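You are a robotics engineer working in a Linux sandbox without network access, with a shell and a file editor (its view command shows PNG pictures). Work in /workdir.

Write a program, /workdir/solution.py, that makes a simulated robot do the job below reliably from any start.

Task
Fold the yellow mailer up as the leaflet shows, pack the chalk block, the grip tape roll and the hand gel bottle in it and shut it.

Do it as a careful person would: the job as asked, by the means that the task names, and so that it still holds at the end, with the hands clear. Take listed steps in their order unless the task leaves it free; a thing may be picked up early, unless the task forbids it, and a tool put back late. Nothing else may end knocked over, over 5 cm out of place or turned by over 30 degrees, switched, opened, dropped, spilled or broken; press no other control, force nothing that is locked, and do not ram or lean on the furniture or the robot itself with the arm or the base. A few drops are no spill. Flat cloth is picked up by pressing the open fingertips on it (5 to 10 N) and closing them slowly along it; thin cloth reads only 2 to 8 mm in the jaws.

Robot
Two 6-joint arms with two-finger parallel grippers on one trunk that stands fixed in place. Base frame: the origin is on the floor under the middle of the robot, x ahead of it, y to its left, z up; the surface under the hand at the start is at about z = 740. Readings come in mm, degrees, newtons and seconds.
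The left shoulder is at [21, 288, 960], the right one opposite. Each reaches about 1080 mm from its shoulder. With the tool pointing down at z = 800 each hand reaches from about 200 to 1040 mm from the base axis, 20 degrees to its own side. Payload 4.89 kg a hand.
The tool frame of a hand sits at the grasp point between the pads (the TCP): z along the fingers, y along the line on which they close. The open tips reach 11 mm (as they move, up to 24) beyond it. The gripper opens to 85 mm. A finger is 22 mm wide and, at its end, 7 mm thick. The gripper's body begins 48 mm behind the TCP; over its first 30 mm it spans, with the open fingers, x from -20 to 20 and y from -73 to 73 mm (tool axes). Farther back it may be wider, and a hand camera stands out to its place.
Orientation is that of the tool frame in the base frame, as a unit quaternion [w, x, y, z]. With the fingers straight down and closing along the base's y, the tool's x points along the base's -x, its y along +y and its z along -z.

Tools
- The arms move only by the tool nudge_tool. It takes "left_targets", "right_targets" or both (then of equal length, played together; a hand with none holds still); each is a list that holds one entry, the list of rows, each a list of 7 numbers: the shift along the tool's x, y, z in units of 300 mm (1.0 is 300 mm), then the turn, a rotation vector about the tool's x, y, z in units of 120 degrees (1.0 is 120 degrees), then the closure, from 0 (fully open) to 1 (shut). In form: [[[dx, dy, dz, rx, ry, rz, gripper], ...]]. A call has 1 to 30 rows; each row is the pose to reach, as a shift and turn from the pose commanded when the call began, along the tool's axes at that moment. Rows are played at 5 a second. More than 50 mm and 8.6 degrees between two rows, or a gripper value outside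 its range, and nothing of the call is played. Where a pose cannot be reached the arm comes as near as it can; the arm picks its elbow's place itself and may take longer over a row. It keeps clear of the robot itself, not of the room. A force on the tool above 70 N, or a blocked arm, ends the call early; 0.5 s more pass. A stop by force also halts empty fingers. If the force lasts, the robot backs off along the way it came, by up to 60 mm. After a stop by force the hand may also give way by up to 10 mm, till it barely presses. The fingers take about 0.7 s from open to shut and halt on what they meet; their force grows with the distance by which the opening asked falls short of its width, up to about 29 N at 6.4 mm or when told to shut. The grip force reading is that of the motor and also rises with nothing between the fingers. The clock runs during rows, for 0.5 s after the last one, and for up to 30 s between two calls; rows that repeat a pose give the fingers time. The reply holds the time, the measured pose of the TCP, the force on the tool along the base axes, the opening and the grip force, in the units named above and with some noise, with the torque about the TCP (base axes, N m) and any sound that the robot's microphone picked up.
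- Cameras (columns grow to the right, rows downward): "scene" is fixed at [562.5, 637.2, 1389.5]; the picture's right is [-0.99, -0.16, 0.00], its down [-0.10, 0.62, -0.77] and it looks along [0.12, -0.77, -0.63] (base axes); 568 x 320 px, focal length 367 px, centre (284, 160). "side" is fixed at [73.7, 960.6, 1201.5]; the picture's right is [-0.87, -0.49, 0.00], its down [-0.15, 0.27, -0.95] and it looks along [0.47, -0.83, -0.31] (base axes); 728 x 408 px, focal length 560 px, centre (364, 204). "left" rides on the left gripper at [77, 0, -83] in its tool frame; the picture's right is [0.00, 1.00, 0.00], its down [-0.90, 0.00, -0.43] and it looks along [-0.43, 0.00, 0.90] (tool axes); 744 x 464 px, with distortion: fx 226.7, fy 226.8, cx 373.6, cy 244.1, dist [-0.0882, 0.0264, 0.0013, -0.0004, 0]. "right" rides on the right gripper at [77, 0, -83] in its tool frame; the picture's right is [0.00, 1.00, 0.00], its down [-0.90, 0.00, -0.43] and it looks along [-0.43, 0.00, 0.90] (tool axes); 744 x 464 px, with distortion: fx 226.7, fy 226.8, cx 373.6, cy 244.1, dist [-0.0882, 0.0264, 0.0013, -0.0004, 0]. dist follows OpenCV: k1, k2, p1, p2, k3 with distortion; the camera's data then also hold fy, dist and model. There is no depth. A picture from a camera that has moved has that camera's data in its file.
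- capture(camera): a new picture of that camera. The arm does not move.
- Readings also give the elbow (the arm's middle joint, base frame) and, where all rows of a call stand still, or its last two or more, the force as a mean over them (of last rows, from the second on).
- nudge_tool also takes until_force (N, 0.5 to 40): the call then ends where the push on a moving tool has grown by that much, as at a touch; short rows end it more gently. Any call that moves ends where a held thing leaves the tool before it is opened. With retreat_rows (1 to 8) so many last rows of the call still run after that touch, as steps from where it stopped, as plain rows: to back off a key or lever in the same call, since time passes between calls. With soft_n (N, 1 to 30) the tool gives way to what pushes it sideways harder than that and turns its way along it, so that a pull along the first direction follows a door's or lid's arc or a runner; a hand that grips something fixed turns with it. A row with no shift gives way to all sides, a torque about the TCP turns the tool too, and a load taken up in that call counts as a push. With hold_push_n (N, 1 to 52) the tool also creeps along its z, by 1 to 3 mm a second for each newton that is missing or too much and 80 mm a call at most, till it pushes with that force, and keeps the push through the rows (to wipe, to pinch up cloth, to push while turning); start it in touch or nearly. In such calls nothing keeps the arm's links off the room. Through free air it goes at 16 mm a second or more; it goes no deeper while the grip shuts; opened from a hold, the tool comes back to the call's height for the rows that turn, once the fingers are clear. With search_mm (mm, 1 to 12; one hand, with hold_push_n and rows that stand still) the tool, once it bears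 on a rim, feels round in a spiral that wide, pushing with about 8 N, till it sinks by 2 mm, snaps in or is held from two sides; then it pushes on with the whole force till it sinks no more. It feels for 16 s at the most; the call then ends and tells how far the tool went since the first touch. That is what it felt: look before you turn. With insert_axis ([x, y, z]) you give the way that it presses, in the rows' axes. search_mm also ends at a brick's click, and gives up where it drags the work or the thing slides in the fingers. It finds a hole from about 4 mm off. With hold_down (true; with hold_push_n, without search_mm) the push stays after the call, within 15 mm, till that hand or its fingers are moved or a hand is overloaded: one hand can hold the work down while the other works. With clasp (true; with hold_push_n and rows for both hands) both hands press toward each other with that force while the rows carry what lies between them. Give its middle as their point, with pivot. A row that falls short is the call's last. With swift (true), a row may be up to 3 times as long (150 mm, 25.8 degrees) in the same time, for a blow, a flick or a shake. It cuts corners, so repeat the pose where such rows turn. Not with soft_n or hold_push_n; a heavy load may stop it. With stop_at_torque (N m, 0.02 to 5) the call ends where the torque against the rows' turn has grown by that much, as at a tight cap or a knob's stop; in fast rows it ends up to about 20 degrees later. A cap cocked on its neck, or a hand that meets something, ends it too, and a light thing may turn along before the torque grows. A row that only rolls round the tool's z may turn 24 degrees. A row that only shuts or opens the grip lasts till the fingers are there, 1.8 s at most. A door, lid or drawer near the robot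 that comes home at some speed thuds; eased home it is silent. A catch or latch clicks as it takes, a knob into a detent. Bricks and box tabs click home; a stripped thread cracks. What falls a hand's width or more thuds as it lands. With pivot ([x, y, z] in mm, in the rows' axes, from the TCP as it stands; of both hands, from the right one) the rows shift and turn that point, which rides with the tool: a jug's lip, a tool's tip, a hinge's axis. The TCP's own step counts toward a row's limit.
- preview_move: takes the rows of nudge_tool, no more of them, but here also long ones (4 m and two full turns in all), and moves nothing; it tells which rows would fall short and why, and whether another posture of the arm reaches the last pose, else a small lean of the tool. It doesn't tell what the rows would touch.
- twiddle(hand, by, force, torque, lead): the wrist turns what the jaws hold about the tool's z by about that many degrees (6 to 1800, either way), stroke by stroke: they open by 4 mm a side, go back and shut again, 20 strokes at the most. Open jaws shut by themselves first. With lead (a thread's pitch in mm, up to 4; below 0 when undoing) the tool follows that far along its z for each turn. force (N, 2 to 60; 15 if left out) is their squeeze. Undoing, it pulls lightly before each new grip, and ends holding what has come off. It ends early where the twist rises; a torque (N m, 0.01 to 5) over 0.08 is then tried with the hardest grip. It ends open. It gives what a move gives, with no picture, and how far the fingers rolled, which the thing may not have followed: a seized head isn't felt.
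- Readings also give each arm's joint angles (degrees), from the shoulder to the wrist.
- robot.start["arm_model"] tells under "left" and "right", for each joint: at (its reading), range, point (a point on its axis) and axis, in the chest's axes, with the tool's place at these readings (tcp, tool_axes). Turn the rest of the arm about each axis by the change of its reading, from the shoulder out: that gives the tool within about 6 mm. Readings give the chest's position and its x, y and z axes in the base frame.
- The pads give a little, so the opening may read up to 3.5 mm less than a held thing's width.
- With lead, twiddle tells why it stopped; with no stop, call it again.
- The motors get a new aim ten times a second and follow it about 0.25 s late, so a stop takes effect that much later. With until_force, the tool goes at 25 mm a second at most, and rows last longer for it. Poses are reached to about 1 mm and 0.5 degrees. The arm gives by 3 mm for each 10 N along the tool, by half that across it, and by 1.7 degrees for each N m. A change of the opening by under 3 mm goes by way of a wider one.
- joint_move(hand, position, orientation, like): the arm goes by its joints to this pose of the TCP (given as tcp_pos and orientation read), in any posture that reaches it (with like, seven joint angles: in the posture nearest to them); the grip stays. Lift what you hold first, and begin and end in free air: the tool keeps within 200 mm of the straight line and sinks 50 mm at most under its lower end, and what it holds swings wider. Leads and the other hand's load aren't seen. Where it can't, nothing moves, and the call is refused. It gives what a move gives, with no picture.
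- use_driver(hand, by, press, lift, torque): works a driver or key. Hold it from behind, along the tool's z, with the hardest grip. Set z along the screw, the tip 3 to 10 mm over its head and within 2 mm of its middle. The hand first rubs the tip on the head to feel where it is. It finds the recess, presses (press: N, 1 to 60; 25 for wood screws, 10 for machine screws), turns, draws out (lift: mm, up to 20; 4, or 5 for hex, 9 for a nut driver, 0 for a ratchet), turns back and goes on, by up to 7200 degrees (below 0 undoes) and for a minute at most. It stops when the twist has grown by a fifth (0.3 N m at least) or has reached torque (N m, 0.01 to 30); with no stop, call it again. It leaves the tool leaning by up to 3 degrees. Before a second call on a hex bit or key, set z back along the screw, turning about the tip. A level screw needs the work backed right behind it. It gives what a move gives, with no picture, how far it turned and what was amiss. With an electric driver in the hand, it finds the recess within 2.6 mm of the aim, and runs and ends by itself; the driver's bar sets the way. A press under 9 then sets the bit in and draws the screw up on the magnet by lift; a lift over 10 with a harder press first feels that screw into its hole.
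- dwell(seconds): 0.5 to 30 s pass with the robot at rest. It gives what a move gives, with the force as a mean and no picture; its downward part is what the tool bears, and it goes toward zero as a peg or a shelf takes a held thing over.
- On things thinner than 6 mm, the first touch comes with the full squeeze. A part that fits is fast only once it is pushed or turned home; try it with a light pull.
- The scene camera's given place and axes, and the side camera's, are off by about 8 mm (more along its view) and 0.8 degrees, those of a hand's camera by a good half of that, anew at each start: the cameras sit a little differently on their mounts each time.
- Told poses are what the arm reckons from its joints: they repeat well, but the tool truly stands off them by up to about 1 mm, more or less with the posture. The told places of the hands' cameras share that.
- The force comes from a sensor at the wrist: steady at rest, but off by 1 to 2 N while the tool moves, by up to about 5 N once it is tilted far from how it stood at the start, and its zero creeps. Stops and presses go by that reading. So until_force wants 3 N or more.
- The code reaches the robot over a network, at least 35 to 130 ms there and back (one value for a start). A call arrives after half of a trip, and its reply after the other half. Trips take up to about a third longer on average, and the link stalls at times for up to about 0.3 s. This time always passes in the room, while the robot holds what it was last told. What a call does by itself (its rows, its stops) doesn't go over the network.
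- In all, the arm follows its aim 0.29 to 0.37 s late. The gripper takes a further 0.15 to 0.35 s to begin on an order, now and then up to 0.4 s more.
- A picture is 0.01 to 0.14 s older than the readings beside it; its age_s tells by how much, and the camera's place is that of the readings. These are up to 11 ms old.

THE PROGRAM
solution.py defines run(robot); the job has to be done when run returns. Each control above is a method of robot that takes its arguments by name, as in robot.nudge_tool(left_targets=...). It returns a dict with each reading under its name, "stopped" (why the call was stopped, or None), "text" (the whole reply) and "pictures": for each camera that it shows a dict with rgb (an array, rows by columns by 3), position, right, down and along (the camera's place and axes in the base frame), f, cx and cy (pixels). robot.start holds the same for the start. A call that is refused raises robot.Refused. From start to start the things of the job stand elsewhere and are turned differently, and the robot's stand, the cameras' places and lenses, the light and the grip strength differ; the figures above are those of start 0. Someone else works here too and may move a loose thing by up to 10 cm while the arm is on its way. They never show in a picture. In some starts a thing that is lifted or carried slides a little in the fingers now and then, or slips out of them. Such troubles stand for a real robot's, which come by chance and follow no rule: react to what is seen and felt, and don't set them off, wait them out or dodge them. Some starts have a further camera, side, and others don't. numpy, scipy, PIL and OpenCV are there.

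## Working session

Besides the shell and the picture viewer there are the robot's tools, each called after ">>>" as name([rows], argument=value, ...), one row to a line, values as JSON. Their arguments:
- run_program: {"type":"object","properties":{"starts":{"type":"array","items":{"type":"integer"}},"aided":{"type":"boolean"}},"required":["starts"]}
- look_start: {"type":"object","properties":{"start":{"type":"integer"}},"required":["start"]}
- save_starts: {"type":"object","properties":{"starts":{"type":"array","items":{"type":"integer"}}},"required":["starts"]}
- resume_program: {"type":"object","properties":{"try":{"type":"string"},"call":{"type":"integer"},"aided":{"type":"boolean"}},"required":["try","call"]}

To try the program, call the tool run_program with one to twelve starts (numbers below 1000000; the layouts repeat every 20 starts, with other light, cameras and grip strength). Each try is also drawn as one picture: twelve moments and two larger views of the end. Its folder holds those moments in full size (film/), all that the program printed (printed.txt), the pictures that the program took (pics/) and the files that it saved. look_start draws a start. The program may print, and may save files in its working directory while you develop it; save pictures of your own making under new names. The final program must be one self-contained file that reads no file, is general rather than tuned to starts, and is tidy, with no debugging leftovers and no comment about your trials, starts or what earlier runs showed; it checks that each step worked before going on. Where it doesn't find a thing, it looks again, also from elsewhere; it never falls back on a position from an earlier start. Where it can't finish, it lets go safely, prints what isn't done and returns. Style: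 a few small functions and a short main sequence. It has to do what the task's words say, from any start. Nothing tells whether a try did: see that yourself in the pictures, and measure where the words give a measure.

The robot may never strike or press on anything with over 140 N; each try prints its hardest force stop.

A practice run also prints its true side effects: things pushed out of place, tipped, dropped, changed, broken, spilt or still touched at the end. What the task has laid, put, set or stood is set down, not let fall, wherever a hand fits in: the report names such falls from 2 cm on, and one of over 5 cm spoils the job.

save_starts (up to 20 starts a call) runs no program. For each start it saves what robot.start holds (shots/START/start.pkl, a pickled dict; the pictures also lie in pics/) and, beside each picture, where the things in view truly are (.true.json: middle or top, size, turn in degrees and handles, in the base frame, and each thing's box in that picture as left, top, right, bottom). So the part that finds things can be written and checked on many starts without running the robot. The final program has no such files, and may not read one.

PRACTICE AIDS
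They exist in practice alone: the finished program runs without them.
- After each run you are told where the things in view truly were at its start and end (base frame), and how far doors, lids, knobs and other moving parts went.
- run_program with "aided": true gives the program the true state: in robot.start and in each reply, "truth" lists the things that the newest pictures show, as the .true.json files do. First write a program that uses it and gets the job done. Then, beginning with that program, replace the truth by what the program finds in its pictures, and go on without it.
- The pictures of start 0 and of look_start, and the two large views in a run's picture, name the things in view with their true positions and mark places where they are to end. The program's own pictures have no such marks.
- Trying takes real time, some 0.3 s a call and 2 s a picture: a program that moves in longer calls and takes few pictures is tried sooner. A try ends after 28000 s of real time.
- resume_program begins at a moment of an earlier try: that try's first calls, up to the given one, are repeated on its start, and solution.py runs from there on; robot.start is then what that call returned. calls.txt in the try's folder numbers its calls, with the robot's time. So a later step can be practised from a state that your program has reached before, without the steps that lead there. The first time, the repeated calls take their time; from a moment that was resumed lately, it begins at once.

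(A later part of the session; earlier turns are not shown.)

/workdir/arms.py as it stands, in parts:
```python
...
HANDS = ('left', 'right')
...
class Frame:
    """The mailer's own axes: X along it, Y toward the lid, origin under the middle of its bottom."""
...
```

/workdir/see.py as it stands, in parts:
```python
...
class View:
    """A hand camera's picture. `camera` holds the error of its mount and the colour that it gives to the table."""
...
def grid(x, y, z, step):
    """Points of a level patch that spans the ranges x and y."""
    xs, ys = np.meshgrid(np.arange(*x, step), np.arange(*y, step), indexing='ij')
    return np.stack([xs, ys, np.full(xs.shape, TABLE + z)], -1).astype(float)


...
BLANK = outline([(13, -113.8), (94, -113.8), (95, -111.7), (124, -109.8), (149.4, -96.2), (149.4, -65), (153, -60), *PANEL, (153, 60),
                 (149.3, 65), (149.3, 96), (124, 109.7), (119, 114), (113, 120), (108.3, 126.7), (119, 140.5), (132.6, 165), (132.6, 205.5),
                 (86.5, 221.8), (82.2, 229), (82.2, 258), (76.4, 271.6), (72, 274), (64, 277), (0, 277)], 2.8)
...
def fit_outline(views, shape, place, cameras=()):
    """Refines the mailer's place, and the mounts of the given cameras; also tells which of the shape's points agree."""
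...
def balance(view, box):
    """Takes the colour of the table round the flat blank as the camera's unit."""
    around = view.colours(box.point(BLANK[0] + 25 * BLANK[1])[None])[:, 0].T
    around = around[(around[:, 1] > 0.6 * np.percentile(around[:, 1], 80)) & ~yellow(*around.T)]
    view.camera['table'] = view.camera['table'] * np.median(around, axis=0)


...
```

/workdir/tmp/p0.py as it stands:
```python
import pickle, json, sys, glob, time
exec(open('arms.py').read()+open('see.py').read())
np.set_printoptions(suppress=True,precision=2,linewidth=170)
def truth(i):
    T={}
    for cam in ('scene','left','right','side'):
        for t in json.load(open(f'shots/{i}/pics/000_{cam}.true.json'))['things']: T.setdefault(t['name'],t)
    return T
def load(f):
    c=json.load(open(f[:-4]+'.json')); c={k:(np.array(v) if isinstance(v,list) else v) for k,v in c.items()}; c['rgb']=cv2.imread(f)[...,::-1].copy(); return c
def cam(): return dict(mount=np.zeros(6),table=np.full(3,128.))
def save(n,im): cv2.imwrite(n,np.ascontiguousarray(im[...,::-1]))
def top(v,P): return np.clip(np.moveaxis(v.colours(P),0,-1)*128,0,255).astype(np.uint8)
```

```bash
cd /workdir; for d in $(ls -d runs/035*); do echo $d; cut -c1-220 $d/log.txt; done
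```

```text
runs/035_start0
calibrated [640.1 -11.5  57.3] 1508 {'left': array([ 2.6, -1.8,  2.8, -0.3,  0.3,  0.2]), 'right': array([ 4.1, -4.7, -3.8, -0.3, -0.4,  0.4])}
#12 survey [640.1 -11.5  57.3] [385.1 249.5] t12 |  [641.0, -12.0, 741.0] 57.0
hand gel bottle [ 737.  -264.7  150.7] [739.0, -265.0, 751.0] 152.0
chalk block [ 599.7 -236.1 -159.6] [600.0, -236.0, 755.0] -159.0
grip tape roll [ 451.9 -251.2  165.2] [454.0, -252.0, 752.0] 126.0
#17 blank [640.8 -11.6  57.3] t16 |  [641.0, -12.0, 741.0] 57.0
route [[641. -12.  57.]
 [505.  39. -90.]
 [505.  39. -90.]
 [405.  39. -90.]] {'hand gel bottle': np.float64(68.0), 'chalk block': np.float64(3.0), 'grip tape roll': np.float64(50.0)}
at the notches [-1.1 -0.1  0. ] 115
#26 blank [587.1   0.6   0.6] t36 |  [588.0, 0.0, 742.0] 1.0
route [[587.   1.   1.]
 [405.  39. -90.]] {'hand gel bottle': np.float64(93.0), 'chalk block': np.float64(38.0), 'grip tape roll': np.float64(41.0)}
at the notches [-0.9  0.  -0.1] 109
#36 blank [401.   23.4 -87.4] t63 |  [401.0, 23.0, 742.0] -87.0
route [[401.  23. -87.]
 [405.  39. -90.]] {'hand gel bottle': np.float64(162.0), 'chalk block': np.float64(101.0), 'grip tape roll': np.float64(36.0)}
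at the notches [ 0.5 -0.2 -0. ] 143
#44 blank [404.2  36.8 -89.6] t73 |  [405.0, 37.0, 742.0] -89.0
#45 placed [404.2  36.8 -89.6] t74 |  [405.0, 37.0, 742.0] -89.0
runs/035_start10
calibrated [ 561.1  188.7 -111.8] 1577 {'left': array([-2.3, -1. , -6.1, -0.3, -0.6, -0.1]), 'right': array([ 2. , -1.3,  1.8, -0.3, -0.4,  0.2])}
#12 survey [ 561.1  188.7 -111.8] [387.1 448.7] t11 |  [560.0, 189.0, 741.0] -112.0
hand gel bottle [ 560.5 -152.7  307.7] [560.0, -152.0, 751.0] -52.0
chalk block [ 683.1  -57.8 -162.7] [684.0, -58.0, 755.0] -162.0
grip tape roll [ 810.8  -66.4 -179.9] [811.0, -66.0, 752.0] -85.0
#17 blank [ 561.3  188.4 -111.8] t15 |  [560.0, 189.0, 741.0] -112.0
route [[ 561.  188. -112.]
 [ 407.  239.  -90.]] {'hand gel bottle': np.float64(83.0), 'chalk block': np.float64(16.0), 'grip tape roll': np.float64(62.0)}
at the notches [-0.   0.2 -0. ] 163
#26 blank [407.5 237.7 -90.2] t32 |  [407.0, 238.0, 742.0] -90.0
#27 placed [407.5 237.7 -90.2] t33 |  [407.0, 238.0, 742.0] -90.0
runs/035_start12
calibrated [762.9 131.4 -75.2] 1507 {'left': array([-2.6, -0.8, -8.1, -0.3,  0.5,  0. ]), 'right': array([ 1.9, -0.6, -5. , -0.7, -0.4, -0. ])}
#12 survey [762.9 131.4 -75.2] [587.9 398.4] t12 |  [762.0, 132.0, 741.0] -75.0
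hand gel bottle [ 951.7 -199.5  310.5] [950.0, -199.0, 751.0] -48.0
chalk block [907.4 -31.5  34.2] [907.0, -31.0, 755.0] 33.0
grip tape roll [ 800.  -196.8  113.9] [799.0, -197.0, 752.0] 82.0
#17 blank [762.9 131.5 -75.3] t16 |  [762.0, 132.0, 741.0] -75.0
route [[763. 131. -75.]
 [679. 139. -80.]
 [678. 145. -86.]
 [608. 188. -90.]] {'hand gel bottle': np.float64(119.0), 'chalk block': np.float64(1.0), 'grip tape roll': np.float64(87.0)}
at the notches [ 0.3  0.1 -0.1] 168
#26 blank [618.6 163.3 -88.5] t33 |  [618.0, 163.0, 742.0] -89.0
route [[619. 163. -88.]
 [608. 188. -90.]] {'hand gel bottle': np.float64(223.0), 'chalk block': np.float64(78.0), 'grip tape roll': np.float64(170.0)}
at the notches [ 0.1 -0.1 -0. ] 141
#34 blank [607.8 185.9 -89.3] t43 |  [607.0, 186.0, 742.0] -90.0
#35 placed [607.8 185.9 -89.3] t45 |  [607.0, 186.0, 742.0] -90.0
runs/035_start3
calibrated [788.7 155.4  63.2] 1494 {'left': array([ 0.4,  1.1,  5.3,  0.2,  0.2, -0.2]), 'right': array([-0.7, -1.9, -3.7, -0.1, -0.1, -0.4])}
#12 survey [788.7 155.4  63.2] [486.7 398.4] t11 |  [790.0, 155.0, 741.0] 63.0
hand gel bottle [ 681.7 -108.   283. ] [682.0, -106.0, 751.0] -77.0
chalk block [ 578.8 -207.3  131.3] [579.0, -207.0, 755.0] 131.0
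grip tape roll [ 813.9 -116.8 -172.5] [814.0, -116.0, 752.0] -34.0
#17 blank [789.2 155.2  63.2] t14 |  [790.0, 155.0, 741.0] 63.0
route [[789. 155.  63.]
 [672. 161.  17.]
 [622. 172. -44.]
 [507. 188. -90.]] {'hand gel bottle': np.float64(17.0), 'chalk block': np.float64(128.0), 'grip tape roll': np.float64(69.0)}
at the notches [-0.6 -0.1  0. ] 105
#26 blank [657.2 163.2  -3.3] t37 |  [657.0, 163.0, 742.0] -3.0
route [[657. 163.  -3.]
 [577. 168. -90.]
 [577. 168. -90.]
 [507. 188. -90.]] {'hand gel bottle': np.float64(25.0), 'chalk block': np.float64(113.0), 'grip tape roll': np.float64(98.0)}
at the notches [ 0.2  0.5 -0.3] 104
#36 blank [508.6 172.6 -90.7] t61 |  [509.0, 173.0, 742.0] -91.0
route [[509. 173. -91.]
 [507. 188. -90.]] {'hand gel bottle': np.float64(100.0), 'chalk block': np.float64(123.0), 'grip tape roll': np.float64(161.0)}
at the notches [-0.2 -0.2 -0.1] 126
#44 blank [505.3 184.7 -89.2] t70 |  [505.0, 185.0, 742.0] -89.0
#45 placed [505.3 184.7 -89.2] t71 |  [505.0, 185.0, 742.0] -89.0
runs/035_start7
calibrated [773.4 244.6 -66.4] 1519 {'left': array([-2.8, -0.7,  2.6,  0.5,  0.1,  0. ]), 'right': array([-0.3, -3.2,  2.5,  0.9, -0.6, -0.4])}
#12 survey [773.4 244.6 -66.4] [539.4 448.6] t11 |  [773.0, 244.0, 741.0] -67.0
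hand gel bottle [859.8 -47.4  31.7] [858.0, -49.0, 751.0] 30.0
chalk block [ 680.9 -102.3  343.9] [679.0, -101.0, 755.0] -19.0
grip tape roll [ 878.8 -145.4  159.1] [877.0, -146.0, 752.0] -88.0
#17 blank [773.  244.5 -66.4] t15 |  [773.0, 244.0, 741.0] -67.0
route [[773. 244. -66.]
 [574. 259. -66.]
 [574. 259. -66.]
 [559. 239. -90.]] {'hand gel bottle': np.float64(64.0), 'chalk block': np.float64(103.0), 'grip tape roll': np.float64(161.0)}
at the notches [ 0.7 -0.4  0.1] 190
#26 blank [561.1 224.  -89.7] t34 |  [561.0, 223.0, 742.0] -90.0
route [[561. 224. -90.]
 [559. 239. -90.]] {'hand gel bottle': np.float64(150.0), 'chalk block': np.float64(89.0), 'grip tape roll': np.float64(239.0)}
at the notches [ 0.  -0.7  0. ] 131
#34 blank [558.1 234.9 -89. ] t42 |  [558.0, 234.0, 742.0] -89.0
#35 placed [558.1 234.9 -89. ] t44 |  [558.0, 234.0, 742.0] -89.0
runs/035_start8
calibrated [532.9 142.5 -99.7] 1387 {'left': array([ 8.2,  2.5,  0.3, -0.5, -0.4,  0. ]), 'right': array([ 4. , -3.3, 10. ,  0.5, -0.1, -0.3])}
#12 survey [532.9 142.5 -99.7] [167.9 379.5] t12 |  [533.0, 141.0, 741.0] -99.0
FAILED the hand gel bottle was not found
#22 failed t26 | l [593 258 150] d[0.3 0.1 0.2] F[-0.8 -0.1 -0. ] g85 | r [368 130 240] d[-0.3  0.  -0.2] F[0.1 0.5 0.2] g85 |  [533.0, 141.0, 741.0] -99.0
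```

```bash
cd /workdir; cat > tmp/p6.py <<'E'
exec(open('tmp/p0.py').read())
out=[]
for i,p in ((8,(533,141,-99.)),(12,(762,132,-75.))):
    C={h:cam() for h in HANDS}; fs=sorted(glob.glob(f'runs/035_start{i}/pics/*t.png')); V=[View(load(f),C['left' if 'left' in f else 'right']) for f in fs if not '/000' in f][2:8]
    for v in V[:2]: balance(v,Frame(*p))
    q,good=fit_outline(V,BLANK,np.array(p),list(C.values()))
    out.append(np.hstack([top(v,grid((p[0]-400,p[0]+50),(p[1]-250,p[1]+350),0,2)) for v in V]))
save('tmp/sheet.png',np.vstack(out))
E
python3 tmp/p6.py; grep -A16 "^#2[1-3] nudge" runs/035_start12/texts.txt | grep "^#\|tcp\|wrist_force"
```

```text
#21 nudge_tool t: 27.0
left_tcp_pos: [766.1, 287.6, 764.0]
left_wrist_force: [1.2, -1.2, 3.2]
right_tcp_pos: [778.2, 47.1, 766.4]
right_wrist_force: [4.1, -1.7, 6.6]
#22 nudge_tool t: 29.8
left_tcp_pos: [730.4, 308.2, 763.9]
left_wrist_force: [1.4, -0.9, 3.4]
right_tcp_pos: [730.8, 68.0, 766.4]
right_wrist_force: [3.9, -2.2, 7.6]
#23 nudge_tool t: 31.4
left_tcp_pos: [731.4, 316.5, 823.7]
left_wrist_force: [0.1, 0.5, -1.2]
right_tcp_pos: [731.8, 60.6, 823.8]
right_wrist_force: [0.8, -0.3, -0.8]
```

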